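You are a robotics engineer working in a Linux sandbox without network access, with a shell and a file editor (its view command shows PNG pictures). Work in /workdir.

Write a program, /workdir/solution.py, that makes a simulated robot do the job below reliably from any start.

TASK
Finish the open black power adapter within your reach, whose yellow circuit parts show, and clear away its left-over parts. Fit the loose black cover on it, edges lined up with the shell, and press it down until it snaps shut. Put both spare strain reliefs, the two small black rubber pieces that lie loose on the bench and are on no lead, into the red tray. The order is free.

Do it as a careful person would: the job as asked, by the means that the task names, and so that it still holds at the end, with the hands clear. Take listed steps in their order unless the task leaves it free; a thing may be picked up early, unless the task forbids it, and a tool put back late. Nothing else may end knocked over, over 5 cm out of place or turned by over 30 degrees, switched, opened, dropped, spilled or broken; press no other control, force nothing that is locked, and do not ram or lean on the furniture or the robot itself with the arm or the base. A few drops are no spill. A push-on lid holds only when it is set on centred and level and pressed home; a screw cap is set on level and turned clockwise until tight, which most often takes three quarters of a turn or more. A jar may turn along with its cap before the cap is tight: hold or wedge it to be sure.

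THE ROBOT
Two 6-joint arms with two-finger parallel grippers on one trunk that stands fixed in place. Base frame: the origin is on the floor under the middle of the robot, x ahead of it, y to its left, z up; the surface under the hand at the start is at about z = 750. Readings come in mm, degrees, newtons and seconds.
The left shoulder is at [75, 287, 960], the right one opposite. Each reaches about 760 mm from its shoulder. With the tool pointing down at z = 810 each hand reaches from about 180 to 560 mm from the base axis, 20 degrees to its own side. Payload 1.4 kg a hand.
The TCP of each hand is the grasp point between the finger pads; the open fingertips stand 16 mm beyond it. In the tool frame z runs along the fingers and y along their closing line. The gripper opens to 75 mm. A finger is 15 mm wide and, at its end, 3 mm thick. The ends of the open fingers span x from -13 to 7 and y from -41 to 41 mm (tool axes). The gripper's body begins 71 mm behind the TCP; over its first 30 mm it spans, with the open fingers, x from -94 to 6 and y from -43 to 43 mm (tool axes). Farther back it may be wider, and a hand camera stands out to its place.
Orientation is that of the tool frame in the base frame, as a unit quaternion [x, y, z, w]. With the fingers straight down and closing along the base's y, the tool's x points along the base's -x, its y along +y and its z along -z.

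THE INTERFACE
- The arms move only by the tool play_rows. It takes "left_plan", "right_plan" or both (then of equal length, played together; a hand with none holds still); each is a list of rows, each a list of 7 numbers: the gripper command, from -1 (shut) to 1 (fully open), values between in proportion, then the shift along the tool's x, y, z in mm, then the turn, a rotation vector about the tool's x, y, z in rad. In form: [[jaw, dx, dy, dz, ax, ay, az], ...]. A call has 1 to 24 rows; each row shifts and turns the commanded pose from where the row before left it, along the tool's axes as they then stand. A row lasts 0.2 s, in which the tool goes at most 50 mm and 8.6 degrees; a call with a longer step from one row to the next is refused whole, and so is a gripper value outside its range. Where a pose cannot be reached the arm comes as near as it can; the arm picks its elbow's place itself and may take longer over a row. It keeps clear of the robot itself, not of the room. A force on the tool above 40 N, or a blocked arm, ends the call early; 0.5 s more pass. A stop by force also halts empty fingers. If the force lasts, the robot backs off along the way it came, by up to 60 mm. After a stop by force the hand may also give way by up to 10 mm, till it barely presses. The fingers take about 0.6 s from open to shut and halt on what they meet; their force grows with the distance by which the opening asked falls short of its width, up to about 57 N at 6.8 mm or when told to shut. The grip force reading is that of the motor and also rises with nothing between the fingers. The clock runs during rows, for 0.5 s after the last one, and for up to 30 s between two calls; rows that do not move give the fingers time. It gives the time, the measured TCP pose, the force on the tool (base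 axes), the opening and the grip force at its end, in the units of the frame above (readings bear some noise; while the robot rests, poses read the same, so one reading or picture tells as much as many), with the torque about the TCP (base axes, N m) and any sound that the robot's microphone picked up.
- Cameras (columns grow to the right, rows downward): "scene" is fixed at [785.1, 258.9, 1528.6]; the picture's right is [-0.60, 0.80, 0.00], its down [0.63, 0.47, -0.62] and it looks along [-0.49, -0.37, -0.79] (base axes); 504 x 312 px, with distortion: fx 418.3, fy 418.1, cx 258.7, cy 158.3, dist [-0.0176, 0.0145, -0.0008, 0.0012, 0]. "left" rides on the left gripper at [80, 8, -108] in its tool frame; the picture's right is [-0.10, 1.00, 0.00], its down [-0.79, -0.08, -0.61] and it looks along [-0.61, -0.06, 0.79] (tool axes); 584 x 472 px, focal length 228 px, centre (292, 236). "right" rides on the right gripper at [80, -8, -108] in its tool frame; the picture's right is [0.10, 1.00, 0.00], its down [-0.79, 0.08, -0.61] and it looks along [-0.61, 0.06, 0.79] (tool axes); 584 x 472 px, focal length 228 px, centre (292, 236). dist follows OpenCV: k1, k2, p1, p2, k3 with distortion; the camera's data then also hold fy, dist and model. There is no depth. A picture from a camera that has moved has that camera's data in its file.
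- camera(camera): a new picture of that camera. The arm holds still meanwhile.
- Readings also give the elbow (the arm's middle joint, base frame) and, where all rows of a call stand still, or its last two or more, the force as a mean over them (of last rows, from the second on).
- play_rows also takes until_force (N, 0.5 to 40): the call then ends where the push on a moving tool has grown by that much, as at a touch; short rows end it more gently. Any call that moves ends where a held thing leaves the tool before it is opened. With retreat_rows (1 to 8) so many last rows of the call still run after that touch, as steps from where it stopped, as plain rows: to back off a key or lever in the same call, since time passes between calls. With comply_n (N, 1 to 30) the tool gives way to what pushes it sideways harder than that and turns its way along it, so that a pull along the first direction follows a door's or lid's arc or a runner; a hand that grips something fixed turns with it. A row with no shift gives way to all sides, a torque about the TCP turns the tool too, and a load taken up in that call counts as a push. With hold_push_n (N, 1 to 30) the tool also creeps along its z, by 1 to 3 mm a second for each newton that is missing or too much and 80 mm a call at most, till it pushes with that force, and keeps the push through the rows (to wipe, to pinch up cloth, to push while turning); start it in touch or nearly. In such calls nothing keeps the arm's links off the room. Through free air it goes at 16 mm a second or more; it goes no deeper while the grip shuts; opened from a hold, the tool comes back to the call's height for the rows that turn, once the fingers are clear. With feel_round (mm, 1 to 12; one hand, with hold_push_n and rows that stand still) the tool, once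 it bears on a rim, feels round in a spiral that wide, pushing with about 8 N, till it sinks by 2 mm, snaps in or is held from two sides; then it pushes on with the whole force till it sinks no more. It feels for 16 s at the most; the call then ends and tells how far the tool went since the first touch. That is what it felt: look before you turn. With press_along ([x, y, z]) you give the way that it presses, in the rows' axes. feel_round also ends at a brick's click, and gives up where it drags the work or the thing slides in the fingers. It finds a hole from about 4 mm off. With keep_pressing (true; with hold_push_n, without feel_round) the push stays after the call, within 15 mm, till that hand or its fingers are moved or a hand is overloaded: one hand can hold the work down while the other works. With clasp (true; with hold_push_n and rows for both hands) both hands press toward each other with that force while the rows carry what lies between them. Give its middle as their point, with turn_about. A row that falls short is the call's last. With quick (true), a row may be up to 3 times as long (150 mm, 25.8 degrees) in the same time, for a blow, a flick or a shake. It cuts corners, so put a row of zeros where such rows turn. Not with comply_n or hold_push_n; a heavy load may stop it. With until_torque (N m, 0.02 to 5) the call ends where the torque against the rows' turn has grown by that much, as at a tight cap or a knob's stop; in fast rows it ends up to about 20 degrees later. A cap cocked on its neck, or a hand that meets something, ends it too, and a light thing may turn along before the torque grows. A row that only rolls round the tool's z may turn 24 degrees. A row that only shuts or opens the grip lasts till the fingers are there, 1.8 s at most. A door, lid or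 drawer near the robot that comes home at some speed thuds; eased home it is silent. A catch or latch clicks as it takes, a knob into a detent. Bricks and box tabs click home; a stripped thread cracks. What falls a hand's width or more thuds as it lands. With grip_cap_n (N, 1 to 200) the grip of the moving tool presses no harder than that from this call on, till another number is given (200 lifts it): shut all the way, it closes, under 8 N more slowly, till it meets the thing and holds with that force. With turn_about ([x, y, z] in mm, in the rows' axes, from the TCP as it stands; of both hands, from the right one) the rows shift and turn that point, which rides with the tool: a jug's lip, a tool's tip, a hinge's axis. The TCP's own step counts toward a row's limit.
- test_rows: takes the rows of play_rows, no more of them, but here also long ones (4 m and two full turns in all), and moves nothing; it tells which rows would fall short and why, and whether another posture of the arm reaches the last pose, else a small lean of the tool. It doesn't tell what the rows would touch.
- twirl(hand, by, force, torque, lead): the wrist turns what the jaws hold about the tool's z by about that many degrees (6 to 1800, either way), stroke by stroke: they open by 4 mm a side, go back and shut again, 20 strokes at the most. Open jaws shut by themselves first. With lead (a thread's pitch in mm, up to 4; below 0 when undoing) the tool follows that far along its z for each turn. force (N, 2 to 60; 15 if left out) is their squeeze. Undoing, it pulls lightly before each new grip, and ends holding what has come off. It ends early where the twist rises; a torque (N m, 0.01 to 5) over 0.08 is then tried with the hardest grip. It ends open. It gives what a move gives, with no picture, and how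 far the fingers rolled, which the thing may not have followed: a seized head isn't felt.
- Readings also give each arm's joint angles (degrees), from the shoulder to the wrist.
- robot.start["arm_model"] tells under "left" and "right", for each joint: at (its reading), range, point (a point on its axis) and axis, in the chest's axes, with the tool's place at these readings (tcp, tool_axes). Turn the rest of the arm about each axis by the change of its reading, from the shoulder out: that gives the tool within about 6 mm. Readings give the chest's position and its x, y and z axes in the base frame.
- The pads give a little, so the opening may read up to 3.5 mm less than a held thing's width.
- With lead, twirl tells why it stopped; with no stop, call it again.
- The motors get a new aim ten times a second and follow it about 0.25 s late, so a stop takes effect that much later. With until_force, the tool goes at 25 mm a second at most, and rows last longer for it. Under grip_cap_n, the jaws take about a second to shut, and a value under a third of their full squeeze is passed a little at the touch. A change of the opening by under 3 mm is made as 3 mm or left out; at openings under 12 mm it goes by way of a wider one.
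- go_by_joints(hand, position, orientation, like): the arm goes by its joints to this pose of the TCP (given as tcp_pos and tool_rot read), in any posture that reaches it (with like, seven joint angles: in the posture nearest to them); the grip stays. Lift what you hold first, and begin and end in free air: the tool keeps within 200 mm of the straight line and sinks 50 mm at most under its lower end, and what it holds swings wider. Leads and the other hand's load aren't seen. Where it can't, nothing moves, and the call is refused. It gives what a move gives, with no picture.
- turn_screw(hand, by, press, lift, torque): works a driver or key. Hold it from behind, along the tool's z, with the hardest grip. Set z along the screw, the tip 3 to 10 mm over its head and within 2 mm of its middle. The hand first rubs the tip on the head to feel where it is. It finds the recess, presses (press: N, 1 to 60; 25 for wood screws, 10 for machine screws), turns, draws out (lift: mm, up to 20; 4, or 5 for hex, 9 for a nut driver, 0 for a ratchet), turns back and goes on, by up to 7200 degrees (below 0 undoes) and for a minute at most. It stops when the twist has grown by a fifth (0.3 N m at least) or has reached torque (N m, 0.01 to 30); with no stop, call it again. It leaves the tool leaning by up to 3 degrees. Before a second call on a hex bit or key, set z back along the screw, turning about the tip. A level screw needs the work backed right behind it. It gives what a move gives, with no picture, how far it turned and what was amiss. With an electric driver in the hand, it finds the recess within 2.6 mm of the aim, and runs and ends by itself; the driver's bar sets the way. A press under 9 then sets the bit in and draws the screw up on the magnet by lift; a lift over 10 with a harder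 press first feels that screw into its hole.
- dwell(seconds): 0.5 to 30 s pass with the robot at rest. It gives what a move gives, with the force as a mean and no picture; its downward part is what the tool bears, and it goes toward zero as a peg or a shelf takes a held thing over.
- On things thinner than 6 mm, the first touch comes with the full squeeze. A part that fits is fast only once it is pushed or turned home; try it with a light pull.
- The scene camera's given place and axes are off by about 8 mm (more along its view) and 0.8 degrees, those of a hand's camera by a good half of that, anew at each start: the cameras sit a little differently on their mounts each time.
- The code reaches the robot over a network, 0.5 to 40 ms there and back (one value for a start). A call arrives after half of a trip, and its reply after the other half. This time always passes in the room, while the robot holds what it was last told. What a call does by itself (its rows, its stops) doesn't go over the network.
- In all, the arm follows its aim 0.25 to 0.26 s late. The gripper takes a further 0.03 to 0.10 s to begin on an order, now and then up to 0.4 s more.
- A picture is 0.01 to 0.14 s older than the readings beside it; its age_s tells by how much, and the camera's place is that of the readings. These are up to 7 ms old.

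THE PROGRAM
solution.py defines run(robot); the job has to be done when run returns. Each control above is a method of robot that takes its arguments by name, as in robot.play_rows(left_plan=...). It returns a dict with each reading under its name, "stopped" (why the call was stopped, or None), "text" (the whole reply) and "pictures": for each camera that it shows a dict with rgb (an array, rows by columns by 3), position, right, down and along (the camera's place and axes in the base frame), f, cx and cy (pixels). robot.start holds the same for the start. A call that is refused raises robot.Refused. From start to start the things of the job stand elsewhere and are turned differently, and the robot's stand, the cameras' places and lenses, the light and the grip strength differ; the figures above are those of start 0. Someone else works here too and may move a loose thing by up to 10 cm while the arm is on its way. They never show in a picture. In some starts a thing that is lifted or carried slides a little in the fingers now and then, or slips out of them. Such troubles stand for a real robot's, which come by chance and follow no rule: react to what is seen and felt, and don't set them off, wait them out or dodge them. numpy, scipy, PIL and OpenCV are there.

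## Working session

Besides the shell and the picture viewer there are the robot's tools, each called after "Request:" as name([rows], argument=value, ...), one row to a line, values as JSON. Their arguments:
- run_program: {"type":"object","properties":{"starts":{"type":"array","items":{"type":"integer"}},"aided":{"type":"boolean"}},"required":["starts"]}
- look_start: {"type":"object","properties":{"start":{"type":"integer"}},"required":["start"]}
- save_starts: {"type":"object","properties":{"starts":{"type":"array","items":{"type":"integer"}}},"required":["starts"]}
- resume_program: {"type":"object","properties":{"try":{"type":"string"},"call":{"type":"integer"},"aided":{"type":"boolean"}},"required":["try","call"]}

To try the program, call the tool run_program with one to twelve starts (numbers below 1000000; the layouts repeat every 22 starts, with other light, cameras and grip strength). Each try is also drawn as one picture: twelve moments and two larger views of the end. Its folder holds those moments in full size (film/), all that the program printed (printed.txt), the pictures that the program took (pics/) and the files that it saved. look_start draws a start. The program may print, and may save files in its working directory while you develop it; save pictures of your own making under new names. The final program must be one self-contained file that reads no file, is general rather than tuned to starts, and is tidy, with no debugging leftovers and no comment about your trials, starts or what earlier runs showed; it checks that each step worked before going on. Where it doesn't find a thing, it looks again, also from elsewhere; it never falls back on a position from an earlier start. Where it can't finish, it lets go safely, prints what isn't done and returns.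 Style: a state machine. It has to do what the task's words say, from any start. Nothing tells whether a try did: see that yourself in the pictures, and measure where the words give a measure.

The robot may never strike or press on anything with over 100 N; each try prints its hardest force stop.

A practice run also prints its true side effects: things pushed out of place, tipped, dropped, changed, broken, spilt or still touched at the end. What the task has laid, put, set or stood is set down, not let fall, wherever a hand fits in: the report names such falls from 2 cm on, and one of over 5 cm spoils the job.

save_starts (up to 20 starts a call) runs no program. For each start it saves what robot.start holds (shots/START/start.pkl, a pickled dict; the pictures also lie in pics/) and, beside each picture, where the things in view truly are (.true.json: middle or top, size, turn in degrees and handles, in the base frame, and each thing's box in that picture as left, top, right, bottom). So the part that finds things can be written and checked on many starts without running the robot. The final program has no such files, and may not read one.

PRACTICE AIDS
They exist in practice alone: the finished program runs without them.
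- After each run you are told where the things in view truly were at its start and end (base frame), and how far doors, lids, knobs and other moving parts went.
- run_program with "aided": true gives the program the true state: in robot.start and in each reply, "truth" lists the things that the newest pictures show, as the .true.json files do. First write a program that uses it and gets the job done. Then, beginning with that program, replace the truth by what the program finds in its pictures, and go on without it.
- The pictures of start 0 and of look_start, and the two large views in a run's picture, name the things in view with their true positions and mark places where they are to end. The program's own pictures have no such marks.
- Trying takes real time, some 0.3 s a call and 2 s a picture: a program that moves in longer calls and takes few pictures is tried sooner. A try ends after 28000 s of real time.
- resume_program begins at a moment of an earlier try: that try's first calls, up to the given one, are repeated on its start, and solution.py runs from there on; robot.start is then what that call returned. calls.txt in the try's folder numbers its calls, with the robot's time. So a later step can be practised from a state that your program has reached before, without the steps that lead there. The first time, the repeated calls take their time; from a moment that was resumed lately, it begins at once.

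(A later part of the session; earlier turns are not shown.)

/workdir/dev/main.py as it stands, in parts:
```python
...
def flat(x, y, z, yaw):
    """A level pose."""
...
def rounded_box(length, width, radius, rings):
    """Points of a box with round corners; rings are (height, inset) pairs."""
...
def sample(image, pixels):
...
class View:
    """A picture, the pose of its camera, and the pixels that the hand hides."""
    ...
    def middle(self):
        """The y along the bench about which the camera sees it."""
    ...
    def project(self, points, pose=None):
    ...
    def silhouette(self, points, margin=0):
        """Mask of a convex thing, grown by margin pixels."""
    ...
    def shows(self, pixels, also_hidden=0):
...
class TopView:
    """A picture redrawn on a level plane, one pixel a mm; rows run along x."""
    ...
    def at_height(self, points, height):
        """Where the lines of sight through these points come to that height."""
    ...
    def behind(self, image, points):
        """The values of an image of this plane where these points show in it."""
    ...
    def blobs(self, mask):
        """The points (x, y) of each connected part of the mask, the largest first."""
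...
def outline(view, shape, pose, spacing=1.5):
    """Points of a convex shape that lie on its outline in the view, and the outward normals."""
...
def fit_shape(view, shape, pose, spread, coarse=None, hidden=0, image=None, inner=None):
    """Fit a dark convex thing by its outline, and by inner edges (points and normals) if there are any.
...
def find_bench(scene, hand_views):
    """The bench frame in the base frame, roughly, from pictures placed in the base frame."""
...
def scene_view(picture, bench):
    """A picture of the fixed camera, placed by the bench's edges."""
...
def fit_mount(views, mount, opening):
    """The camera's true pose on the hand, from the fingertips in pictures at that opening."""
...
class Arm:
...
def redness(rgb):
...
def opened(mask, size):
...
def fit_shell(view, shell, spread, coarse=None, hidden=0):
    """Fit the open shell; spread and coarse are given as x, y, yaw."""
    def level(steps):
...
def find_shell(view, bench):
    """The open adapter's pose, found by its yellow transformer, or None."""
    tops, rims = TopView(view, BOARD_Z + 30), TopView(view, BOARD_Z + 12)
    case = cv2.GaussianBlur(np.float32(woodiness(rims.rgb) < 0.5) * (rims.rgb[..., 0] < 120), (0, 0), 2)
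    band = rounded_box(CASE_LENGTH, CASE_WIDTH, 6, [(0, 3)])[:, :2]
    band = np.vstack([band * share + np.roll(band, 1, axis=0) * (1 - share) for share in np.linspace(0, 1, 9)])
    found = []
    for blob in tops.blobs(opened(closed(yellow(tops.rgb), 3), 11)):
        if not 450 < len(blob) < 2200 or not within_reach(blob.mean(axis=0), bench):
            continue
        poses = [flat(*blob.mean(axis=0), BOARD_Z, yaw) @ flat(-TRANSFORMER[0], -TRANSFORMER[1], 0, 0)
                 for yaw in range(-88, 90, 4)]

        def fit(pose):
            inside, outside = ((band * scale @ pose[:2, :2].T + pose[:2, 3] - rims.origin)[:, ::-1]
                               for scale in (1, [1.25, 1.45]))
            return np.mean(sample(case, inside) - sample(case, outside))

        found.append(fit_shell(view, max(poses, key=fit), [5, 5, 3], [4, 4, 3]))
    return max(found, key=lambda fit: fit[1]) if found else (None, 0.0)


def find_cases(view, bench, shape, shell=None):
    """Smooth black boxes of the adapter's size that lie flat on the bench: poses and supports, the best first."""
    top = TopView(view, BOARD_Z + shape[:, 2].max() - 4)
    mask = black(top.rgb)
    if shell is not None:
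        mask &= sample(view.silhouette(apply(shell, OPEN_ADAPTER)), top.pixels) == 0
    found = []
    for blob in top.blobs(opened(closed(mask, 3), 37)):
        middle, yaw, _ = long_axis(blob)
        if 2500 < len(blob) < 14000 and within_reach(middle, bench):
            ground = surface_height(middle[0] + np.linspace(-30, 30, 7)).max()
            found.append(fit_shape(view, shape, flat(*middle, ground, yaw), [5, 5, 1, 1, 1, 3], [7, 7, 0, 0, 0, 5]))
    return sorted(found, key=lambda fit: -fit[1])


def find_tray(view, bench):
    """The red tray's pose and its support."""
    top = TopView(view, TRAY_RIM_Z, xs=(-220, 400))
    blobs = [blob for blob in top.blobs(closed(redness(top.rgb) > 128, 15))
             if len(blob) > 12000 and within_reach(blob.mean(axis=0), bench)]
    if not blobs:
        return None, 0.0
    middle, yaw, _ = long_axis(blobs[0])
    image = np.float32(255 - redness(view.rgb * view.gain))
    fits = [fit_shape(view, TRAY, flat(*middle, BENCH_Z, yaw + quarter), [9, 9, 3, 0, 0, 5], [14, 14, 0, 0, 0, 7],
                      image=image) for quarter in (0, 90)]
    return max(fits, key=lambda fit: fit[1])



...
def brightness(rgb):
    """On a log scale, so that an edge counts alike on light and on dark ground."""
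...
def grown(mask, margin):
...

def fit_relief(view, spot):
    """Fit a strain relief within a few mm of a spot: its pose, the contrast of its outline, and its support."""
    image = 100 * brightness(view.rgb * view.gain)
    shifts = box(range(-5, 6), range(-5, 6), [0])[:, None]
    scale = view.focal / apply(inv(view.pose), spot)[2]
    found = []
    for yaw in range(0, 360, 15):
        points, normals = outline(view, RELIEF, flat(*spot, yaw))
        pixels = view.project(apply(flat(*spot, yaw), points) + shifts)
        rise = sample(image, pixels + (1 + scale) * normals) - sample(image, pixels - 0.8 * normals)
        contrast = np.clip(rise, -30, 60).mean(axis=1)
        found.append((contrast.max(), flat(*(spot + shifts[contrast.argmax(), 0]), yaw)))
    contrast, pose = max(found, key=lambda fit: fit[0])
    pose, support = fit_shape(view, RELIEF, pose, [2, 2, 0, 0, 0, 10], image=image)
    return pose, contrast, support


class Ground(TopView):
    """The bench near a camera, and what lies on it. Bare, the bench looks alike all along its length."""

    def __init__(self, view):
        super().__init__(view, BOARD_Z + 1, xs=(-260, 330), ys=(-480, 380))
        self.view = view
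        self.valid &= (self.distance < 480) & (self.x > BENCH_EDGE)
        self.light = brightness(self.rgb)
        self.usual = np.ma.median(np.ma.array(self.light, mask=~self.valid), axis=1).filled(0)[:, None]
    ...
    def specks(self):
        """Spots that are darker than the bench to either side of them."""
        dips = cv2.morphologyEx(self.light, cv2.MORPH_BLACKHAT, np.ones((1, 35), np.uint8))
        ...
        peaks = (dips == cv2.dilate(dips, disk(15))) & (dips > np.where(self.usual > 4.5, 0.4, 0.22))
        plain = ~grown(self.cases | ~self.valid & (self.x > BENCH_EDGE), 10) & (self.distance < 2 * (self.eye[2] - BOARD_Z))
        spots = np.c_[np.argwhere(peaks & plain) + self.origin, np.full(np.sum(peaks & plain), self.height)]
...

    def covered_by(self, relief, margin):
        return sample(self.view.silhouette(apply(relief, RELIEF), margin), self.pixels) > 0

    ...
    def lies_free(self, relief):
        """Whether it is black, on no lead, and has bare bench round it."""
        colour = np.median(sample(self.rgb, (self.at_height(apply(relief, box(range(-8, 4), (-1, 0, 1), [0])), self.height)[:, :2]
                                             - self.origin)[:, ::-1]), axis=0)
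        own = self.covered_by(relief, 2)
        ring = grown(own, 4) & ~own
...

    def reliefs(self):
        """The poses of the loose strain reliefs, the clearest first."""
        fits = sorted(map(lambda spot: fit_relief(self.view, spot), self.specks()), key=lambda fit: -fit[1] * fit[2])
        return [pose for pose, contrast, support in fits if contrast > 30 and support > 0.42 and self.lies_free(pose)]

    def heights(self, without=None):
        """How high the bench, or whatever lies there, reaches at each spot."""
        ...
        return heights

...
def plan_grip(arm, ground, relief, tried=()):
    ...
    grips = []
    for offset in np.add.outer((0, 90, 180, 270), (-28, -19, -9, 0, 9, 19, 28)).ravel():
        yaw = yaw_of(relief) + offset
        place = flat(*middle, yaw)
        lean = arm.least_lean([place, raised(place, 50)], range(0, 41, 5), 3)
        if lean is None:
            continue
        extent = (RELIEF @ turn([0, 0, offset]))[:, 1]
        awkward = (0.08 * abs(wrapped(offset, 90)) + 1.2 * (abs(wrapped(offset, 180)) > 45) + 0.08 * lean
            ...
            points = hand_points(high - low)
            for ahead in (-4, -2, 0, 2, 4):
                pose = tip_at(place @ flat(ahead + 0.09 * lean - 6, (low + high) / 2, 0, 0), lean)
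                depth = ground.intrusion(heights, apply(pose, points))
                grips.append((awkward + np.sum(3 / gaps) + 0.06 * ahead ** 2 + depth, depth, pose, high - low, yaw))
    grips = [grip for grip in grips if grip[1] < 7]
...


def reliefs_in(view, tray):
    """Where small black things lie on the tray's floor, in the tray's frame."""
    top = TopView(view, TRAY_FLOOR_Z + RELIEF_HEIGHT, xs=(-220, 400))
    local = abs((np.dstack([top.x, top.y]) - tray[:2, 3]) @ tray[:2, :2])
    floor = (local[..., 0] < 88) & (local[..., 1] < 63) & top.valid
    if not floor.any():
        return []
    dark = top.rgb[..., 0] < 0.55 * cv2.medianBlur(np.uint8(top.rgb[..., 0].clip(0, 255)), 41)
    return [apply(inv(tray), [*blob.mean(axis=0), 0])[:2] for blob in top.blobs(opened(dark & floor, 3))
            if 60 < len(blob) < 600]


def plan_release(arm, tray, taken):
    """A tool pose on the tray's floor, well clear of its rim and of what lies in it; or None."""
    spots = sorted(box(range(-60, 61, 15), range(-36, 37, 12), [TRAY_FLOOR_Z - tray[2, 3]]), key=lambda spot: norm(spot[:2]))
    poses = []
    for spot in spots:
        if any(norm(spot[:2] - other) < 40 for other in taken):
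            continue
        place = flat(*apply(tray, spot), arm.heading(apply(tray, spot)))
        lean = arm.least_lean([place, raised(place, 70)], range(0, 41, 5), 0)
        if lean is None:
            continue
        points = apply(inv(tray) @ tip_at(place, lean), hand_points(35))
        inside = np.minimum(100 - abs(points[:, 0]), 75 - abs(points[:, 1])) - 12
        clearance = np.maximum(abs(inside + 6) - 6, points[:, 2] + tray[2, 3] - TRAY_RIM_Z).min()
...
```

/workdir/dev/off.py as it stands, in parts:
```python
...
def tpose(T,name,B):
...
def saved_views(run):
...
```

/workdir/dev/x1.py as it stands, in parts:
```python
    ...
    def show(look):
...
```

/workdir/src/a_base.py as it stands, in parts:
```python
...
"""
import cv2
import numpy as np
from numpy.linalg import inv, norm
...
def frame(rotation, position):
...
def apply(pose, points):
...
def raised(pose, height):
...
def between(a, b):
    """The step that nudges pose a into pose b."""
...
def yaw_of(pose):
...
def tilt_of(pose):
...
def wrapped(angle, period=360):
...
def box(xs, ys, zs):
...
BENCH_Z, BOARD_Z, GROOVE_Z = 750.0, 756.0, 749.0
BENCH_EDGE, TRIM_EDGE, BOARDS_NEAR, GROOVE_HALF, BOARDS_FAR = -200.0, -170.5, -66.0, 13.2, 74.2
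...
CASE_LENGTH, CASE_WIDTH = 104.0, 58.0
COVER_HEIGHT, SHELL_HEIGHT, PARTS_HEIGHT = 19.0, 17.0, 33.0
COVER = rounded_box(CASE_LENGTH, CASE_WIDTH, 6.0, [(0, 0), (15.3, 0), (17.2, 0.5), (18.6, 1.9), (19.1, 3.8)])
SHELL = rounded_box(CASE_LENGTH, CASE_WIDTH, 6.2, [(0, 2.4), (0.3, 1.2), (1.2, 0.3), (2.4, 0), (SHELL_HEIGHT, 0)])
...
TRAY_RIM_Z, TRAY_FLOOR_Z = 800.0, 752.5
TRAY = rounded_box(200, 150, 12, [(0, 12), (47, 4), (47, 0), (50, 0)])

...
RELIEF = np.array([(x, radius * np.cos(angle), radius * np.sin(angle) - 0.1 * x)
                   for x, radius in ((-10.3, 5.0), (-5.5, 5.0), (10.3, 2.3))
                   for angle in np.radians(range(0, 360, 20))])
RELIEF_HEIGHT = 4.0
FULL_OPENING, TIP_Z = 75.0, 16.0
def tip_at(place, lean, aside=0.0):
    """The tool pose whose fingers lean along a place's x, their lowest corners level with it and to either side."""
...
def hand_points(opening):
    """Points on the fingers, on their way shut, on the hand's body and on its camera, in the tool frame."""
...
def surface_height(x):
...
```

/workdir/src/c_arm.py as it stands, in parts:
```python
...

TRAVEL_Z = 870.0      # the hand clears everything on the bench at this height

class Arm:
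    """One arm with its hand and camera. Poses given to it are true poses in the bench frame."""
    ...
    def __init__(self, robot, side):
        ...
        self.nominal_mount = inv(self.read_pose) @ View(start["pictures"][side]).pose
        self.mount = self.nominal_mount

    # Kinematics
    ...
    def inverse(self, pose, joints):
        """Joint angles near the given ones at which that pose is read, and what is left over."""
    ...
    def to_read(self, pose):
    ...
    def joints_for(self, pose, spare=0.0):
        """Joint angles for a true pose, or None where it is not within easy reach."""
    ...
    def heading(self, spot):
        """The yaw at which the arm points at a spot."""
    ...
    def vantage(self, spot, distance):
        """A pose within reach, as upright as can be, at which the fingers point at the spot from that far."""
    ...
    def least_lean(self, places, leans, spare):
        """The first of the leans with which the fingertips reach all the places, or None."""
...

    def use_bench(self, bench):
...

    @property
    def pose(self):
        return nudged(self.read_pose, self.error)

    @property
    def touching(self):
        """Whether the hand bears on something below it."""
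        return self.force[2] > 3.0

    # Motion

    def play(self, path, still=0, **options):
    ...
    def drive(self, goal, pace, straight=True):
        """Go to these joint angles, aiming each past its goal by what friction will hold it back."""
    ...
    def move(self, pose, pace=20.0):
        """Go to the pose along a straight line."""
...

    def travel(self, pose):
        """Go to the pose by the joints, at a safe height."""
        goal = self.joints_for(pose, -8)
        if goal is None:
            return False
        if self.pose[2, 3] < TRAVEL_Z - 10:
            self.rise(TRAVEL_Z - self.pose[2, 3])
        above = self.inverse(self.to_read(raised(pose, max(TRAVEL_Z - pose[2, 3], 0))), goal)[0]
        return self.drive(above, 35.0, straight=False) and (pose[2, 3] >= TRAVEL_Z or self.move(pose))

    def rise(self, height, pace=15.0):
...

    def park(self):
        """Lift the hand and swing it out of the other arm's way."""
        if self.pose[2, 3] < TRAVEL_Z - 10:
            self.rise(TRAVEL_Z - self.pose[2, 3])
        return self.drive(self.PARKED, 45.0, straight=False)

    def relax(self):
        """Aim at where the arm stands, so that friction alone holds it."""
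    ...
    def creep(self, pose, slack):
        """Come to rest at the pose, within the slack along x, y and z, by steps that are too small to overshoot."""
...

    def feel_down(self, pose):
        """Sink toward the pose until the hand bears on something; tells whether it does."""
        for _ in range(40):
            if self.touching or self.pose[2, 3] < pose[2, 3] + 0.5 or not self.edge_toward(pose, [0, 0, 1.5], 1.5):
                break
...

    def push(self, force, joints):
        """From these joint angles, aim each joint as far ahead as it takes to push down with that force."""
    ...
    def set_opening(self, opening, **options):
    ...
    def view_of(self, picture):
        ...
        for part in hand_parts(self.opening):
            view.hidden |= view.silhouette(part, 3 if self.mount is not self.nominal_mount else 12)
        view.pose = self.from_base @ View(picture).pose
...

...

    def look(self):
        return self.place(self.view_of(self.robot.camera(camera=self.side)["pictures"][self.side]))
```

View /workdir/view/m.png

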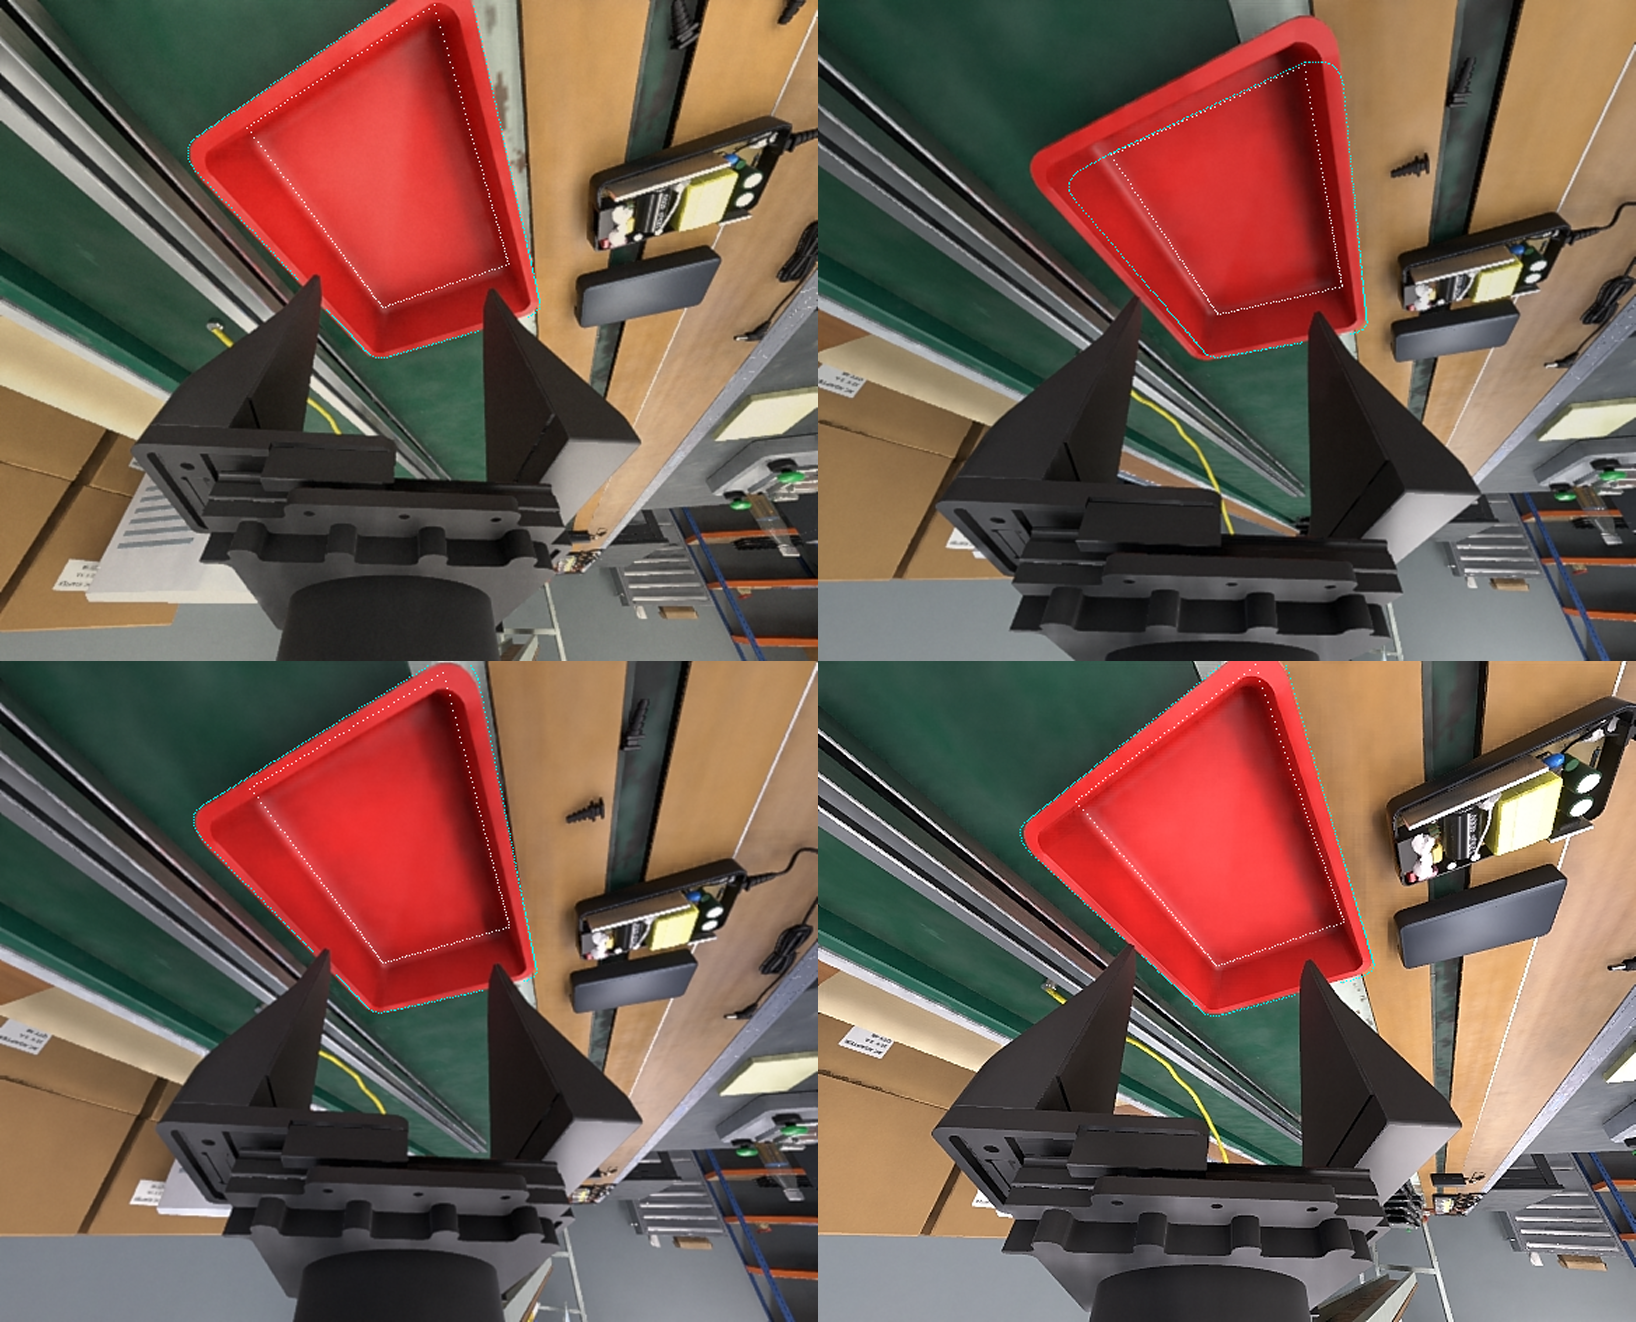

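```bash
cd /workdir/dev; cat > t26.py <<'E'
from off import *
import main
for run in ('032_start12','032_start15','032_start37','032_start7','032_start20'):
    bench,TB,T,W=saved_views(run); v=W[9]; t=tpose(T,'red reject tray',TB)[0]
    image = np.float32(255 - redness(v.rgb * v.gain)); res=[]
    for L in (200,204,208,212,216):
      for Wd in (150,154,158,162,166):
        S=rounded_box(L, Wd, 14, [(0, 16), (47, 8), (47, 0), (50, 0)])
        p,s=fit_shape(v,S,flat(t[0],t[1],750,t[3]-90),[9,9,0,0,0,5],[8,8,0,0,0,3],image=image); res.append((round(s,2),L,Wd,np.int32(p[:2,3]).tolist()))
    print(t[:2],sorted(res)[-3:])
E
python3 t26.py
```

```text
[171.2  12.8] [(np.float64(0.68), 212, 166, [173, 18]), (np.float64(0.69), 212, 162, [171, 17]), (np.float64(0.74), 212, 158, [169, 17])]
[149.3 -43.1] [(np.float64(0.76), 204, 166, [153, -34]), (np.float64(0.78), 212, 166, [153, -30]), (np.float64(0.82), 216, 166, [153, -28])]
[149.3 -43.1] [(np.float64(0.64), 208, 154, [154, -41]), (np.float64(0.68), 212, 158, [156, -39]), (np.float64(0.76), 208, 158, [156, -41])]
[ 146.4 -118. ] [(np.float64(0.82), 212, 158, [145, -110]), (np.float64(0.84), 204, 158, [145, -114]), (np.float64(0.94), 208, 158, [145, -112])]
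[171.9  -6.3] [(np.float64(0.82), 212, 158, [171, -12]), (np.float64(0.83), 204, 158, [171, -16]), (np.float64(0.96), 208, 158, [171, -14])]
```

```bash
cd /workdir; python3 - <<'E'
p='src/a_base.py'; s=open(p).read()
s=s.replace("TRAY = rounded_box(200, 150, 12, [(0, 12), (47, 4), (47, 0), (50, 0)])","TRAY = rounded_box(208, 158, 14, [(0, 16), (47, 8), (47, 0), (50, 0)])\nTRAY_FLOOR = np.array([88.0, 63])      # half its length and width")
s=s.replace("COVER_HEIGHT, SHELL_HEIGHT, PARTS_HEIGHT = 19.0, 17.0, 33.0","COVER_HEIGHT, SHELL_HEIGHT, PARTS_HEIGHT = 19.0, 17.0, 33.0\nSHUT_HEIGHT, LOOSE_HEIGHT = 18.3, 22.0      # of the cover's edge over the shell's foot")
open(p,'w').write(s)
p='src/d_things.py'; s=open(p).read()
s=s.replace("[9, 9, 3, 0, 0, 5], [14, 14, 0, 0, 0, 7]","[9, 9, 0, 0, 0, 5], [14, 14, 0, 0, 0, 7]")
s=s.replace('''def find_cases(''','''def wire_contrast(view, shell):
    """How clearly a dark wire crosses the pale gap between the circuit board and the shell's side."""
    lines = box(np.arange(-47, -27, 0.5), np.arange(-24, -19.9, 1), [19]).reshape(-1, 5, 3)
    light = brightness(sample(view.rgb, view.project(apply(shell, lines))))
    return np.median(cv2.morphologyEx(light, cv2.MORPH_BLACKHAT, np.ones((9, 1), np.uint8)).max(axis=0))


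def find_cases(''')
open(p,'w').write(s)
p='src/e_reliefs.py'; s=open(p).read()
a=s.index('def fit_relief'); b=s.index('class Ground')
s=s[:a]+'''def resting(view, point):
    """Where a relief lies that shows at this point: in the groove, on the boards or beside them."""
    eye = view.pose[:3, 3]
    groove, boards, bench = (eye + (point - eye) * (ground + RELIEF_HEIGHT - eye[2]) / (point[2] - eye[2])
                             for ground in (GROOVE_Z, BOARD_Z, BENCH_Z))
    return groove if abs(groove[0]) < GROOVE_HALF - 2 else boards if BOARDS_NEAR < boards[0] < BOARDS_FAR else bench


def fit_relief(view, spot, reach=5):
    """Fit a strain relief near a spot: its pose, the contrast of its outline, and its support."""
    image = 100 * brightness(view.rgb * view.gain)
    shifts = box(range(-reach, reach + 1), range(-reach, reach + 1), [0])[:, None]
    scale = view.focal / apply(inv(view.pose), spot)[2]
    found = []
    for yaw in range(0, 360, 15):
        points, normals = outline(view, RELIEF, flat(*spot, yaw))
        pixels = view.project(apply(flat(*spot, yaw), points) + shifts)
        rise = sample(image, pixels + (1 + scale) * normals) - sample(image, pixels - 0.8 * normals)
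        contrast = (np.clip(rise, -30, 60) * view.shows(pixels)).mean(axis=1)
        found.append((contrast.max(), yaw, spot + shifts[contrast.argmax(), 0]))
    contrast, yaw, spot = max(found, key=lambda fit: fit[0])
    pose, support = fit_shape(view, RELIEF, flat(*resting(view, spot), yaw), [2, 2, 0, 0, 0, 10], image=image)
    return pose, contrast, support


'''+s[b:]
a=s.index('        plain = ~grown'); b=s.index('    def covered_by')
s=s[:a]+'''        blocked = self.cases | ~self.valid & (self.x > BENCH_EDGE)
        peaks &= ~grown(blocked, 10) & (self.distance < 2 * (self.eye[2] - BOARD_Z))
        return [resting(self.view, np.r_[cell + self.origin, self.height]) for cell in np.argwhere(peaks)]

'''+s[b:]
s=s.replace('''        colour = np.median(sample(self.rgb, (self.at_height(apply(relief, box(range(-8, 4), (-1, 0, 1), [0])), self.height)[:, :2]
                                             - self.origin)[:, ::-1]), axis=0)
''','''        colour = np.median(self.behind(self.rgb, apply(relief, box(range(-8, 4), (-1, 0, 1), [0]))), axis=0)
''')
a=s.index('        fits = sorted(map('); b=s.index('    def heights')
s=s[:a]+'''        found = []
        fits = [fit_relief(self.view, spot) for spot in self.specks()]
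        for pose, contrast, support in sorted(fits, key=lambda fit: -fit[1] * fit[2]):
            apart = all(norm(pose[:2, 3] - other[:2, 3]) > 17 for other in found)
            if contrast > 30 and support > 0.42 and apart and BENCH_EDGE + 2 < pose[0, 3] < 280 and self.lies_free(pose):
                found.append(pose)
        return found

'''+s[b:]
a=s.index('    for offset in np.add'); b=s.index('        place = flat(*middle, yaw)')
s=s[:a]+'''    for yaw in np.r_[0, 180, yaw_of(relief) + np.arange(0, 360, 10)]:
        offset = yaw - yaw_of(relief)
'''+s[b:]
s=s.replace('''        lean = arm.least_lean([place, raised(place, 50)], range(0, 41, 5), 3)
        if lean is None:
            continue
''','''        lean = arm.least_lean([place, raised(place, 50)], range(0, 41, 5), 3) if abs(wrapped(offset, 90)) < 35 else None
        if lean is None:
            continue
''')
s=s.replace("for ahead in (-4, -2, 0, 2, 4):","for ahead in range(-5, 7):").replace("0.06 * ahead ** 2","0.04 * ahead ** 2")
a=s.index('def reliefs_in'); 
s=s[:a]+'''def reliefs_in(view, tray):
    """Where small black things lie on the tray's floor, in the tray's frame."""
    top = TopView(view, TRAY_FLOOR_Z + RELIEF_HEIGHT, xs=(-220, 400))
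    floor = np.all(abs((np.dstack([top.x, top.y]) - tray[:2, 3]) @ tray[:2, :2]) < TRAY_FLOOR, axis=2)
    tint = (top.rgb[..., 0] - top.rgb[..., 1]) / (top.rgb[..., 0] + 30)
    dark = (tint < 0.42) & (top.rgb[..., 0] < 130)
    return [apply(inv(tray), [*blob.mean(axis=0), 0])[:2] for blob in top.blobs(opened(dark & floor, 3))
            if 40 < len(blob) < 600]


def plan_release(arm, tray, taken):
    """A tool pose on the tray's floor, well clear of its rim and of what lies in it; or None."""
    poses = []
    for spot in box(range(-54, 55, 18), range(-30, 31, 15), [TRAY_FLOOR_Z - BENCH_Z]):
        place = flat(*apply(tray, spot), arm.heading(apply(tray, spot)))
        lean = arm.least_lean([place, raised(place, 70)], range(0, 41, 5), 0)
        if lean is None or any(norm(spot[:2] - other) < 40 for other in taken):
            continue
        points = apply(inv(tray) @ tip_at(place, lean), hand_points(35))
        beside = abs(np.min(TRAY_FLOOR + 10 - abs(points[:, :2]), axis=1)) - 7
        clearance = np.maximum(beside, points[:, 2] + BENCH_Z - TRAY_RIM_Z).min()
        poses.append((min(clearance, 20) - 0.2 * lean - 0.05 * norm(spot[:2]), tip_at(place, lean)))
    return max(poses, key=lambda pose: pose[0])[1] if poses else None

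'''
open(p,'w').write(s)
p='src/c_arm.py'; s=open(p).read()
s=s.replace('''    def travel(self, pose):
        """Go to the pose by the joints, at a safe height."""
        goal = self.joints_for(pose, -8)
        if goal is None:
            return False
        if self.pose[2, 3] < TRAVEL_Z - 10:
            self.rise(TRAVEL_Z - self.pose[2, 3])
        above = self.inverse(self.to_read(raised(pose, max(TRAVEL_Z - pose[2, 3], 0))), goal)[0]
        return self.drive(above, 35.0, straight=False) and (pose[2, 3] >= TRAVEL_Z or self.move(pose))
''','''    def travel(self, pose, pace=35.0):
        """Go to the pose by the joints, at a safe height."""
        goal = None if pose is None else self.joints_for(pose, -8)
        if goal is None or not self.rise_clear():
            return False
        above = self.inverse(self.to_read(raised(pose, max(TRAVEL_Z - pose[2, 3], 0))), goal)[0]
        return self.drive(above, pace, straight=False) and (pose[2, 3] >= TRAVEL_Z or self.move(pose))
''')
s=s.replace('''    def park(self):
        """Lift the hand and swing it out of the other arm's way."""
        if self.pose[2, 3] < TRAVEL_Z - 10:
            self.rise(TRAVEL_Z - self.pose[2, 3])
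''','''    def rise_clear(self):
        return self.pose[2, 3] > TRAVEL_Z - 10 or self.rise(TRAVEL_Z - self.pose[2, 3])

    def park(self):
        """Lift the hand and swing it out of the other arm's way."""
        self.rise_clear()
''')
s=s.replace('''    def look(self):
''','''    def calibrate(self, views):
        """Find how the camera sits on the hand, from views taken with the fingers fully open."""
        mount, support = fit_mount(views, self.nominal_mount, FULL_OPENING)
        if support > 0.6:
            self.mount, self.calibrated = mount, True

    def look(self):
''')
s=s.replace('''        self.mount = self.nominal_mount
''','''        self.mount, self.calibrated = self.nominal_mount, False
''').replace("3 if self.mount is not self.nominal_mount else 12","3 if self.calibrated else 12")
s=s.replace("TRAVEL_Z = 870.0 ","TRAVEL_Z = 860.0 ")
open(p,'w').write(s)
E
cat > src/f_job.py <<'E'

# ------------------------------------------------------- the state machine

class Job:
    """Each state is a method that does one step, checks it and returns the state that follows."""

    MOST_VISITS = 8
    WIRE_HEIGHTS = (21.5, 20.3, 22.7, 19.5, 23.5)     # of the fingertip that brushes the wire in, attempt by attempt
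    SEARCH_SPOTS = [(-60, -130), (-60, 0), (-60, -260), (-60, 110), (-150, -60), (40, -60), (40, -200), (-150, 70),
                    (40, 70), (-150, -190), (30, -330), (130, -230), (130, 60), (-20, -190), (-20, -70), (-20, 40)]

    def __init__(self, robot):
        self.robot = robot
        self.left, self.right = Arm(robot, "left"), Arm(robot, "right")
        pictures = robot.start["pictures"]
        self.bench = find_bench(View(pictures["scene"]), [arm.view_of(pictures[arm.side]) for arm in self.arms])
        for arm in self.arms:
            arm.use_bench(self.bench)
        self.views = {arm: [arm.place(arm.view_of(pictures[arm.side]))] for arm in self.arms}
        self.shell = self.cover = self.cover_place = self.held = self.tray = self.relief = None
        self.wire_attempts, self.wire_in, self.shut = 0, False, False
        self.sighted, self.false_spots, self.failed_grips, self.in_tray = [], [], [], []

    @property
    def arms(self):
        return self.left, self.right

    def run(self):
        for state in (self.find_adapter, self.check_tray):
            visits = Counter()
            while state is not None and visits[state] < self.MOST_VISITS:
                visits[state] += 1
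                state = state()
            self.withdraw()
        if not self.shut:
            print("Not done: the adapter's cover is not snapped shut.")
        if len(self.in_tray) < 2:
            print(f"Not done: {len(self.in_tray)} of the 2 spare strain reliefs lie in the tray.")

    def withdraw(self):
        """Set down whatever a hand still holds, and take both hands away."""
        for arm in self.arms:
            if arm.holding:
                arm.feel_down(raised(arm.pose, -120), 3.0)
                arm.set_opening(arm.opening + 12)
            arm.park()

    def look_at(self, arm, spot, distance):
        """A view of a spot, or None where the arm cannot get one. The first views also calibrate the camera."""
        if not arm.travel(arm.vantage([*spot[:2], BOARD_Z], distance)):
            return None
        view = arm.look()
        if not arm.calibrated and arm.opening > FULL_OPENING - 1:
            self.views[arm].append(view)
            if len(self.views[arm]) > 3:
                arm.calibrate(self.views[arm])
        return view

    def scene(self):
        return scene_view(self.robot.camera(camera="scene")["pictures"]["scene"], self.bench)

    # Keeping track of the shell and the cover

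    def see_shell(self, view, hidden=0):
        """Bring the shell's pose up to date; tells whether the view shows it."""
        support = 0.0
        if self.shell is not None:
            shell, support = fit_shell(view, self.shell, [2, 4, 1], [1.5, 4, 1], hidden)
        if support < 0.55:
            shell, support = max(find_shell(view, self.bench), (shell, support) if support else (None, 0.0),
                                 key=lambda fit: fit[1])
        if view.placed and support > 0.45:
            self.shell = shell
        return view.placed and support > 0.45

    def see_cover(self, view):
        """Bring the pose of the cover on the bench up to date; tells whether the view shows it."""
        fits = [(None, 0.0)]
        if self.cover is not None:
            fits.append(fit_shape(view, COVER, self.cover, [5, 5, 1, 0.5, 0.5, 3], [3, 5, 0, 0, 0, 2]))
        if fits[-1][1] < 0.65:
            fits += find_cases(view, self.bench, COVER, self.shell)
        cover, support = max(fits, key=lambda fit: fit[1])
        if view.placed and support > 0.55:
            yaw = yaw_of(self.shell) + wrapped(yaw_of(cover) - yaw_of(self.shell), 180)
            self.cover = flat(*cover[:2, 3], ground_under(cover), yaw)
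        return view.placed and support > 0.55

    def see_cover_on_shell(self, view):
        """Fit the cover where it lies on the shell; tells whether it is there."""
        cover, support = fit_shape(view, COVER, raised(self.shell, 20), [3, 3, 3, 2, 3, 2], [2, 3, 1.5, 1, 2, 1])
        self.cover = cover if support > 0.45 else None
        return support > 0.45

    def see_held_cover(self):
        """Look how the cover sits in the hand, and where the shell is below it; tells whether both show."""
        view = self.left.look()
        cover, support = fit_shape(view, COVER, self.left.pose @ self.held, [2, 1, 2, 0.5, 3, 0.5])
        if support < 0.5:
            cover, support = fit_shape(view, COVER, cover, [2, 1, 2, 0.5, 3, 0.5], [4, 0.5, 4, 0, 6, 0])
        if support > 0.4:
            self.held = inv(self.left.pose) @ cover
        hidden = view.silhouette(apply(self.left.pose @ self.held, COVER), 2)
        return self.see_shell(view, hidden) and support > 0.4

    # The adapter

    def find_adapter(self):
        """Find the open adapter and the loose cover."""
        arm = self.left
        self.right.park()
        arm.set_opening(FULL_OPENING)
        self.shell = self.cover = None
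        for spot in ((-110, 0), (-40, 120), (-40, -70), (-20, 40), (-20, 210), (-20, -160), (-110, 140), (50, 60)):
            view = self.look_at(arm, spot, 130)
            if view is not None and self.see_shell(view):
                self.see_cover(view)
            elif view is not None and self.shell is not None:
                self.see_cover(view)
            if arm.calibrated and self.cover is not None:
                return self.grip_cover if self.wire_in else self.tuck_wire
        return self.find_adapter

    def tuck_wire(self):
        """The output wire bulges over the shell's side, where the cover would pinch it: brush it in with a finger."""
        arm, height = self.left, self.WIRE_HEIGHTS[self.wire_attempts % len(self.WIRE_HEIGHTS)]
        lean = arm.least_lean([self.shell @ flat(-43, 6, z, 0) for z in (20, 80)], range(6, 40, 3), 5)
        if lean is None:
            return self.find_adapter

        def beside_wire(z):
            return tip_at(self.shell @ flat(-45 + lean / 4, -31, z, 0), lean, FULL_OPENING / 2)

        arm.set_opening(FULL_OPENING, grip_cap_n=200)
        if not (arm.travel(beside_wire(75)) and self.see_shell(arm.look())
                and arm.move(beside_wire(42)) and self.see_shell(arm.look())):
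            return self.find_adapter
        self.wire_attempts += 1
        arm.move(beside_wire(height + 7), 8)
        for z in (height + 3, height, height):
            arm.creep(beside_wire(z), [1.5, 1, 0.5])
            if not self.see_shell(arm.look()):
                return self.find_adapter
        arm.set_opening(48)
        arm.set_opening(FULL_OPENING)
        arm.move(beside_wire(42), 10)
        view = arm.look()
        if not self.see_shell(view):
            return self.find_adapter
        self.wire_in = wire_contrast(view, self.shell) < 9
        return self.grip_cover if self.wire_in else self.tuck_wire

    def grip_cover(self):
        """Take the cover by its long sides, from the bench or from where it lies askew on the shell."""
        arm, on_shell = self.left, self.cover[2, 3] > BOARD_Z + 10
        places = [raised(self.cover, 5), raised(self.cover, 60), raised(self.shell, 22), raised(self.shell, 60)]
        lean = arm.least_lean(places, range(10, 45, 3), 10)
        if lean is None:
            return self.find_adapter

        def over_cover(z):
            return tip_at(flat(*self.cover[:3, 3], yaw_of(self.cover)) @ flat(-7, 0, 4.5 + z, 0), lean)

        see = self.see_cover_on_shell if on_shell else self.see_cover
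        arm.set_opening(FULL_OPENING)
        for go, z in ((arm.travel, 55), (arm.move, 25), (arm.move, 25)):
            if not (go(over_cover(z)) and see(arm.look())):
                return self.find_adapter
            if abs(between(arm.pose, over_cover(25))).max() < 5:
                break
        arm.move(over_cover(7), 8)
        arm.creep(over_cover(0), [2, 1, 1])
        arm.set_opening(0, grip_cap_n=40)
        cover, support = fit_shape(arm.look(), COVER, self.cover, [5, 5, 1, 0.5, 0.5, 3], [2, 3, 1, 0, 0, 1])
        if abs(arm.opening - CASE_WIDTH) > 4 or support < 0.4:
            arm.set_opening(FULL_OPENING)
            return self.find_adapter
        self.held = inv(arm.pose) @ cover
        if not on_shell:
            self.cover_place = self.cover
        return self.seat_cover if self.wire_in else self.lay_cover_aside

    def carry_cover(self, place):
        """Bring the cover to 45 mm over a place; tells whether it is still in the hand."""
        arm = self.left
        arm.rise(BOARD_Z + 48 - (arm.pose @ self.held)[2, 3], 10)
        if arm.holding:
            self.see_held_cover()
            arm.move(raised(place(), 48) @ inv(self.held), 15)
        return arm.holding

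    def seat_cover(self):
        """Lower the cover, level and lined up, to just over the shell, and let it settle there."""
        arm, seat = self.left, flat(0.3, 0, 26, 0)
        if not self.carry_cover(lambda: self.shell):
            return self.find_adapter
        if not self.see_held_cover():
            return self.lay_cover_aside
        for z in (12, 0, 0, 0, 0, 0):
            arm.creep(raised(self.shell @ seat, z) @ inv(self.held), [0.4, 0.4, 1])
            seen = self.see_held_cover()
            if not arm.holding:
                return self.find_adapter
            if seen and np.all(abs(between(self.shell @ seat, arm.pose @ self.held)) < [0.7, 0.6, 2, 1.2, 1.2, 0.8]):
                break
        else:
            return self.seat_cover
        arm.set_opening(70)
        arm.rise(35, 10)
        return self.press_cover if self.see_cover_on_shell(arm.look()) else self.find_adapter

    def lay_cover_aside(self):
        """Put the cover back where it lay."""
        arm = self.left
        if self.carry_cover(lambda: self.cover_place):
            arm.move(raised(self.cover_place, 10) @ inv(self.held), 10)
            arm.feel_down(raised(self.cover_place, -4) @ inv(self.held))
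        arm.set_opening(FULL_OPENING)
        return self.find_adapter

    def press_cover(self):
        """Press on the cover's middle with the shut fingers until it snaps."""
        arm = self.left
        lean = arm.least_lean([raised(self.shell, z) for z in (30, 65)], range(9, 45, 3), 5)

        def over_middle(z):
            return tip_at(raised(self.shell, z), lean or 30)

        arm.set_opening(0, grip_cap_n=20)
        arm.move(over_middle(58))
        arm.creep(over_middle(48), [2, 1.5, 2])
        arm.sounds.clear()
        if arm.feel_down(over_middle(30)):
            touch = arm.joints
            for force in (10, 20, 28):
                if not arm.push(force, touch) or "snap" in arm.sounds:
                    break
            arm.push(0, touch)
        arm.rise(35)
        arm.set_opening(FULL_OPENING)
        return self.check_cover

    def check_cover(self):
        """The cover is shut if it snapped, did not spring open again, and lies low and level."""
        arm = self.left
        if not self.see_cover_on_shell(arm.look()):
            return self.find_adapter
        low = self.cover[2, 3] - self.shell[2, 3] < (SHUT_HEIGHT + LOOSE_HEIGHT) / 2 and tilt_of(self.cover) < 2
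        if "pop" in arm.sounds:
            self.wire_in = False
        self.shut = low and arm.sounds[-1:] == ["snap"]
        return None if self.shut else self.grip_cover

    # The strain reliefs

    def see_tray(self, view):
        """Bring the tray's pose up to date; tells whether the view shows it."""
        tray, support = find_tray(view, self.bench)
        if support > 0.5:
            self.tray = tray
        return support > 0.5

    def look_at_tray(self):
        """A view that shows the tray from close by, or None."""
        for spot in (None, None, (150, -130), (150, 20), (150, -260)):
            if spot is None and self.tray is None:
                continue
            view = self.look_at(self.right, self.tray[:2, 3] if spot is None else spot, 140)
            if view is not None and view.placed and self.see_tray(view):
                return view
            self.see_tray(self.scene())
        return None

    def check_tray(self):
        """Count the reliefs in the tray."""
        self.right.set_opening(FULL_OPENING)
        if self.tray is None:
            self.see_tray(self.scene())
        view = self.look_at_tray()
        if view is None:
            return self.check_tray
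        self.in_tray = reliefs_in(view, self.tray)
        return None if len(self.in_tray) >= 2 else self.find_relief

    def spare_reliefs(self, ground):
        return [relief for relief in ground.reliefs()
                if all(norm(relief[:2, 3] - spot) > 15 for spot in self.false_spots)]

    def find_relief(self):
        """Search the bench for a loose relief, first where one has been sighted."""
        arm = self.right
        arm.set_opening(FULL_OPENING)
        spots = list(self.SEARCH_SPOTS)
        while spots or self.sighted:
            if self.sighted and arm.calibrated:
                self.relief = self.sighted.pop(0)
                view = self.look_at(arm, self.relief[:2, 3], 110)
                if view is not None and self.see_relief(view, 30):
                    return self.grip_relief
                continue
            view = self.look_at(arm, spots.pop(0), 140) if spots else None
            if view is not None and view.placed:
                self.sighted += [relief for relief in Ground(view).reliefs()
                                 if all(norm(relief[:2, 3] - other[:2, 3]) > 25 for other in self.sighted)]
            elif not spots:
                break
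        return self.check_tray

    def see_relief(self, view, reach):
        """Find the relief again within that reach of where it was; tells whether it is there."""
        self.ground = Ground(view)
        near = [relief for relief in self.ground.reliefs() if norm(relief[:2, 3] - self.relief[:2, 3]) < reach]
        if near and view.placed:
            self.relief = min(near, key=lambda relief: norm(relief[:2, 3] - self.relief[:2, 3]))
        return bool(near) and view.placed

    def grip_relief(self):
        """Pinch the relief with the fingertips down on the bench."""
        arm = self.right
        tried = [yaw for spot, yaw in self.failed_grips if norm(spot - self.relief[:2, 3]) < 25]
        grip = plan_grip(arm, self.ground, self.relief, tried)
        if grip is None:
            return self.find_relief
        pose, opening, yaw = grip
        offset = pose[:3, 3] - self.relief[:3, 3]

        def over_relief(z):
            return frame(pose[:3, :3], self.relief[:3, 3] + offset + [0, 0, z])

        self.failed_grips.append((self.relief[:2, 3], yaw))
        arm.set_opening(opening)
        for go, z, reach in ((arm.travel, 60, 14), (arm.move, 22, 5)):
            if not go(over_relief(z)):
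                return self.find_relief
            relief, contrast, support = fit_relief(arm.look(), self.relief[:3, 3], reach)
            if contrast < 22 or support < 0.35:
                return self.find_relief
            self.relief = flat(*relief[:2, 3], self.relief[2, 3], yaw_of(relief))
        arm.creep(over_relief(12), [1, 1, 2])
        arm.feel_down(over_relief(-3))
        arm.relax()
        arm.set_opening(0, grip_cap_n=20)
        if arm.holding:
            arm.rise(25, 8)
        if arm.holding:
            return self.place_relief
        arm.set_opening(opening)
        self.sighted.insert(0, self.relief)
        return self.find_relief

    def place_relief(self):
        """Set the relief down on the tray's floor."""
        arm = self.right
        view = self.look_at_tray()
        pose = None if view is None else plan_release(arm, self.tray, reliefs_in(view, self.tray))
        if not arm.holding:
            return self.check_tray
        if pose is None or not arm.travel(raised(pose, 75)) or not self.see_tray(arm.look()):
            return self.place_relief
        pose = plan_release(arm, self.tray, reliefs_in(view, self.tray))
        arm.move(raised(pose, 70))
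        arm.move(raised(pose, 14), 12)
        arm.feel_down(raised(pose, -6))
        arm.relax()
        arm.set_opening(arm.opening + 12)
        arm.rise(70)
        return self.check_tray


def run(robot):
    Job(robot).run()
E
python3 - <<'E'
p='/workdir/src/a_base.py'; s=open(p).read()
s=s.replace('import cv2\n','from collections import Counter\n\nimport cv2\n')
s+='''
def ground_under(case):
    """The height at which a case lies on the bench."""
    return surface_height(case[0, 3] + np.linspace(-30, 30, 7)).max()

'''
open(p,'w').write(s)
p='/workdir/src/d_things.py'; s=open(p).read()
s=s.replace('''            ground = surface_height(middle[0] + np.linspace(-30, 30, 7)).max()
''','''            ground = ground_under(flat(*middle, 0, yaw))
''')
open(p,'w').write(s)
p='/workdir/src/c_arm.py'; s=open(p).read()
s=s.replace('''    # Motion
''','''    @property
    def holding(self):
        """Whether something keeps the fingers from shutting."""
        return self.jaw == -1 and self.opening > 2.5

    # Motion
''')
s=s.replace('''    def feel_down(self, pose):''','''    def feel_down(self, pose, step=1.5):''').replace("[0, 0, 1.5], 1.5)","[0, 0, step], step)")
open(p,'w').write(s)
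E
cat > dev/trace.py <<'E'

# ---- development only
import os as _os
def P(p): return np.r_[p[:3,3], Rotation.from_matrix(p[:3,:3]).as_rotvec(degrees=True)]
def F(p): return '(%.1f %.1f %.1f y%.1f)' % (*p[:3,3], yaw_of(p)) if p is not None else None
def _truth(job):
    for n,k,r in job.robot.log[::-1]:
        if r.get('truth'): return r['truth']
    return []
def _wire(job):
    T=_truth(job); a=[u for u in T if u['name']=='closed power adapter']
    for t in T:
        if t['name']=='output wire' and a:
            return np.int32(apply(inv(flat(*a[0]['centre'][:2], 756, a[0]['yaw'] + 90)), t['corners']).round()).tolist()
_last={}
def _wrap(cls,name,show):
    f=getattr(cls,name)
    def g(self,*a,**k):
        r=f(self,*a,**k); t=show(self,r,*a)
        if t: print(t)
        return r
    g.__name__=name; setattr(cls,name,g)
def _state(name):
    f=getattr(Job,name)
    def g(self):
        print('== %s #%d' % (name,len(self.robot.log)-1))
        _pickle.dump((name,{k:v for k,v in vars(self).items() if k not in('robot','left','right','views','ground')},[{k:v for k,v in vars(a).items() if k!='robot'} for a in self.arms]),open('state%d.pkl'%(len(self.robot.log)-1),'wb'))
        return f(self)
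    g.__name__=name; setattr(Job,name,g)
for _n in 'find_adapter tuck_wire grip_cover seat_cover lay_cover_aside press_cover check_cover check_tray find_relief grip_relief place_relief'.split():
    if hasattr(Job,_n): _state(_n)
_VIEWS=[]
def _keep(self,v):
    v.tool,v.opening,v.side,v.call=self.pose,self.opening,self.side,len(self.robot.log)-1
    d={k:x for k,x in vars(v).items() if k not in('warmth','lightness')}; d['rgb']=np.uint8(v.rgb); _VIEWS.append(d); _last['view']=d
    return None if v.placed else '  unplaced #%d'%v.call
_wrap(Arm,'look',_keep)
_wrap(Arm,'calibrate',lambda s,r,v:'  mount %s %s'%(s.calibrated,between(s.nominal_mount,s.mount)[:3]))
_wrap(Arm,'creep',lambda s,r,p,sl:None if r else '  creep failed %s F%.1f'%(between(s.pose,p),s.force[2]))
_wrap(Arm,'feel_down',lambda s,r,*a:'  feel %s tip z %.1f'%(r,apply(s.pose,[6,0,16])[2]))
_wrap(Arm,'set_opening',lambda s,r,w:'  grip %.1f'%s.opening if w==0 and s.opening>1 else None)
def _shell(s,r,v,*a):
    _last['view']['shell']=s.shell; _last['view']['wire']=_wire(s)
    if not r: return '  no shell #%d'%v.call
    if s.left.pose[2,3]<BOARD_Z+70 and not s.left.holding: return '  shell %s tip %s wire %.2f %s'%(F(s.shell),apply(inv(s.shell)@s.left.pose,[6,-37.5,16]),wire_contrast(v,s.shell),(_wire(s) or ['?'])[0::3])
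_wrap(Job,'see_shell',_shell)
_wrap(Job,'see_cover',lambda s,r,v:None if r else '  no cover #%d'%v.call)
_wrap(Job,'see_cover_on_shell',lambda s,r,v:'  on shell %s'%(P(inv(s.shell)@s.cover) if r else None))
_wrap(Job,'see_held_cover',lambda s,r:'  held %s rel %s'%(r,P(inv(s.shell)@s.left.pose@s.held)))
_wrap(Job,'see_tray',lambda s,r,v:None if r else '  no tray')
_wrap(Job,'see_relief',lambda s,r,*a:'  relief %s %s'%(r,F(s.relief)))
_pg=plan_grip
def plan_grip(*a):
    g=_pg(*a); print('  plan',g and 'lean %d open %d skew %d'%(tilt_of(g[0]),g[1],wrapped(g[2]-yaw_of(a[2])))); return g
_fr=fit_relief
def fit_relief(view,spot,reach=None):
    r=_fr(view,spot,reach or 5)
    if reach: print('  refit %s c%d s%.2f'%(F(r[0]),r[1],r[2]))
    return r
_ri=reliefs_in
def reliefs_in(view,tray):
    r=_ri(view,tray); print('  tray %s has %s'%(F(tray),np.int32(r).tolist())); return r
_run0=run
def run(robot):
    try: _run0(robot)
    finally:
        _pickle.dump(_VIEWS,open('views.pkl','wb')); print('calls',len(robot.log),'pictures',len(_VIEWS))
E
cd dev; ./build.sh trace.py; python3 t24.py 2>&1 | cut -c1-150 | head -30; python3 -m pyflakes main.py 2>&1 | head
```

```text
1497 solution.py
032_start12 [array([ -4.2, -39.5, 753. ]), array([-53. , -33.2, 760. ])]
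   0 12 [[-53, -36, 74], [-9, -44, 100]] 1.7s
   1 6 [] 0.9s
   2 8 [[-53, -35, 74], [-60, 90, 61]] 0.9s
   3 10 [[-53, -34, 73], [-8, -44, 99]] 1.1s
   4 15 [] 1.5s
   5 12 [[-53, -30, 73], [-9, -39, 100]] 1.5s
   6 11 [[-9, -39, 102]] 1.4s
   7 11 [[-53, -30, 73], [-48, 95, 149], [-9, -39, 99]] 1.4s
   8 7 [[-53, -30, 73], [-5, -33, -74]] 0.9s
   9 21 [[-2, 214, -12]] 1.8s
  tray 0.6156156156156156 [] [0.  0.  2.5] 15.000000000000018 [54.  -0.   2.5] 4.999999999999919 3.7431955337524414
032_start15 [array([  5. , -81.3, 753. ]), array([ 31.2, -46.6, 760. ])]
   0 10 [[5, -72, -104]] 1.3s
   1 6 [[6, -69, -102]] 0.8s
   2 12 [[-60, 99, 60]] 1.1s
   3 12 [[30, -39, 3], [-47, 100, 149], [10, -76, 75]] 1.3s
   4 14 [[-47, 97, 148]] 1.4s
   5 13 [[31, -37, 1], [9, -74, 77]] 1.3s
   6 6 [[31, -36, -1], [9, -75, 79]] 0.8s
   7 8 [[30, -36, 0], [9, -74, 78]] 0.7s
   8 4 [[30, -36, 0], [9, -76, 81]] 0.9s
   9 18 [[31, -32, -1], [-73, 123, 151], [8, -72, -81]] 1.5s
  tray 0.5492227979274611 [] [36.  -0.   2.5] 9.999999999999902 [-18.   -0.    2.5] 20.00000000000001 3.210334539413452
032_start37 [array([  5. , -81.3, 753. ]), array([ 31.2, -46.6, 760. ])]
   0 4 [[8, -72, 59]] 0.7s
   1 6 [[5, -77, -104]] 0.6s
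   2 11 [] 0.9s
   3 10 [[30, -43, 3], [-47, 95, 151], [9, -81, 76]] 1.0s
   4 14 [[-46, 95, 148]] 1.4s
python3.13: No module named pyflakes
```

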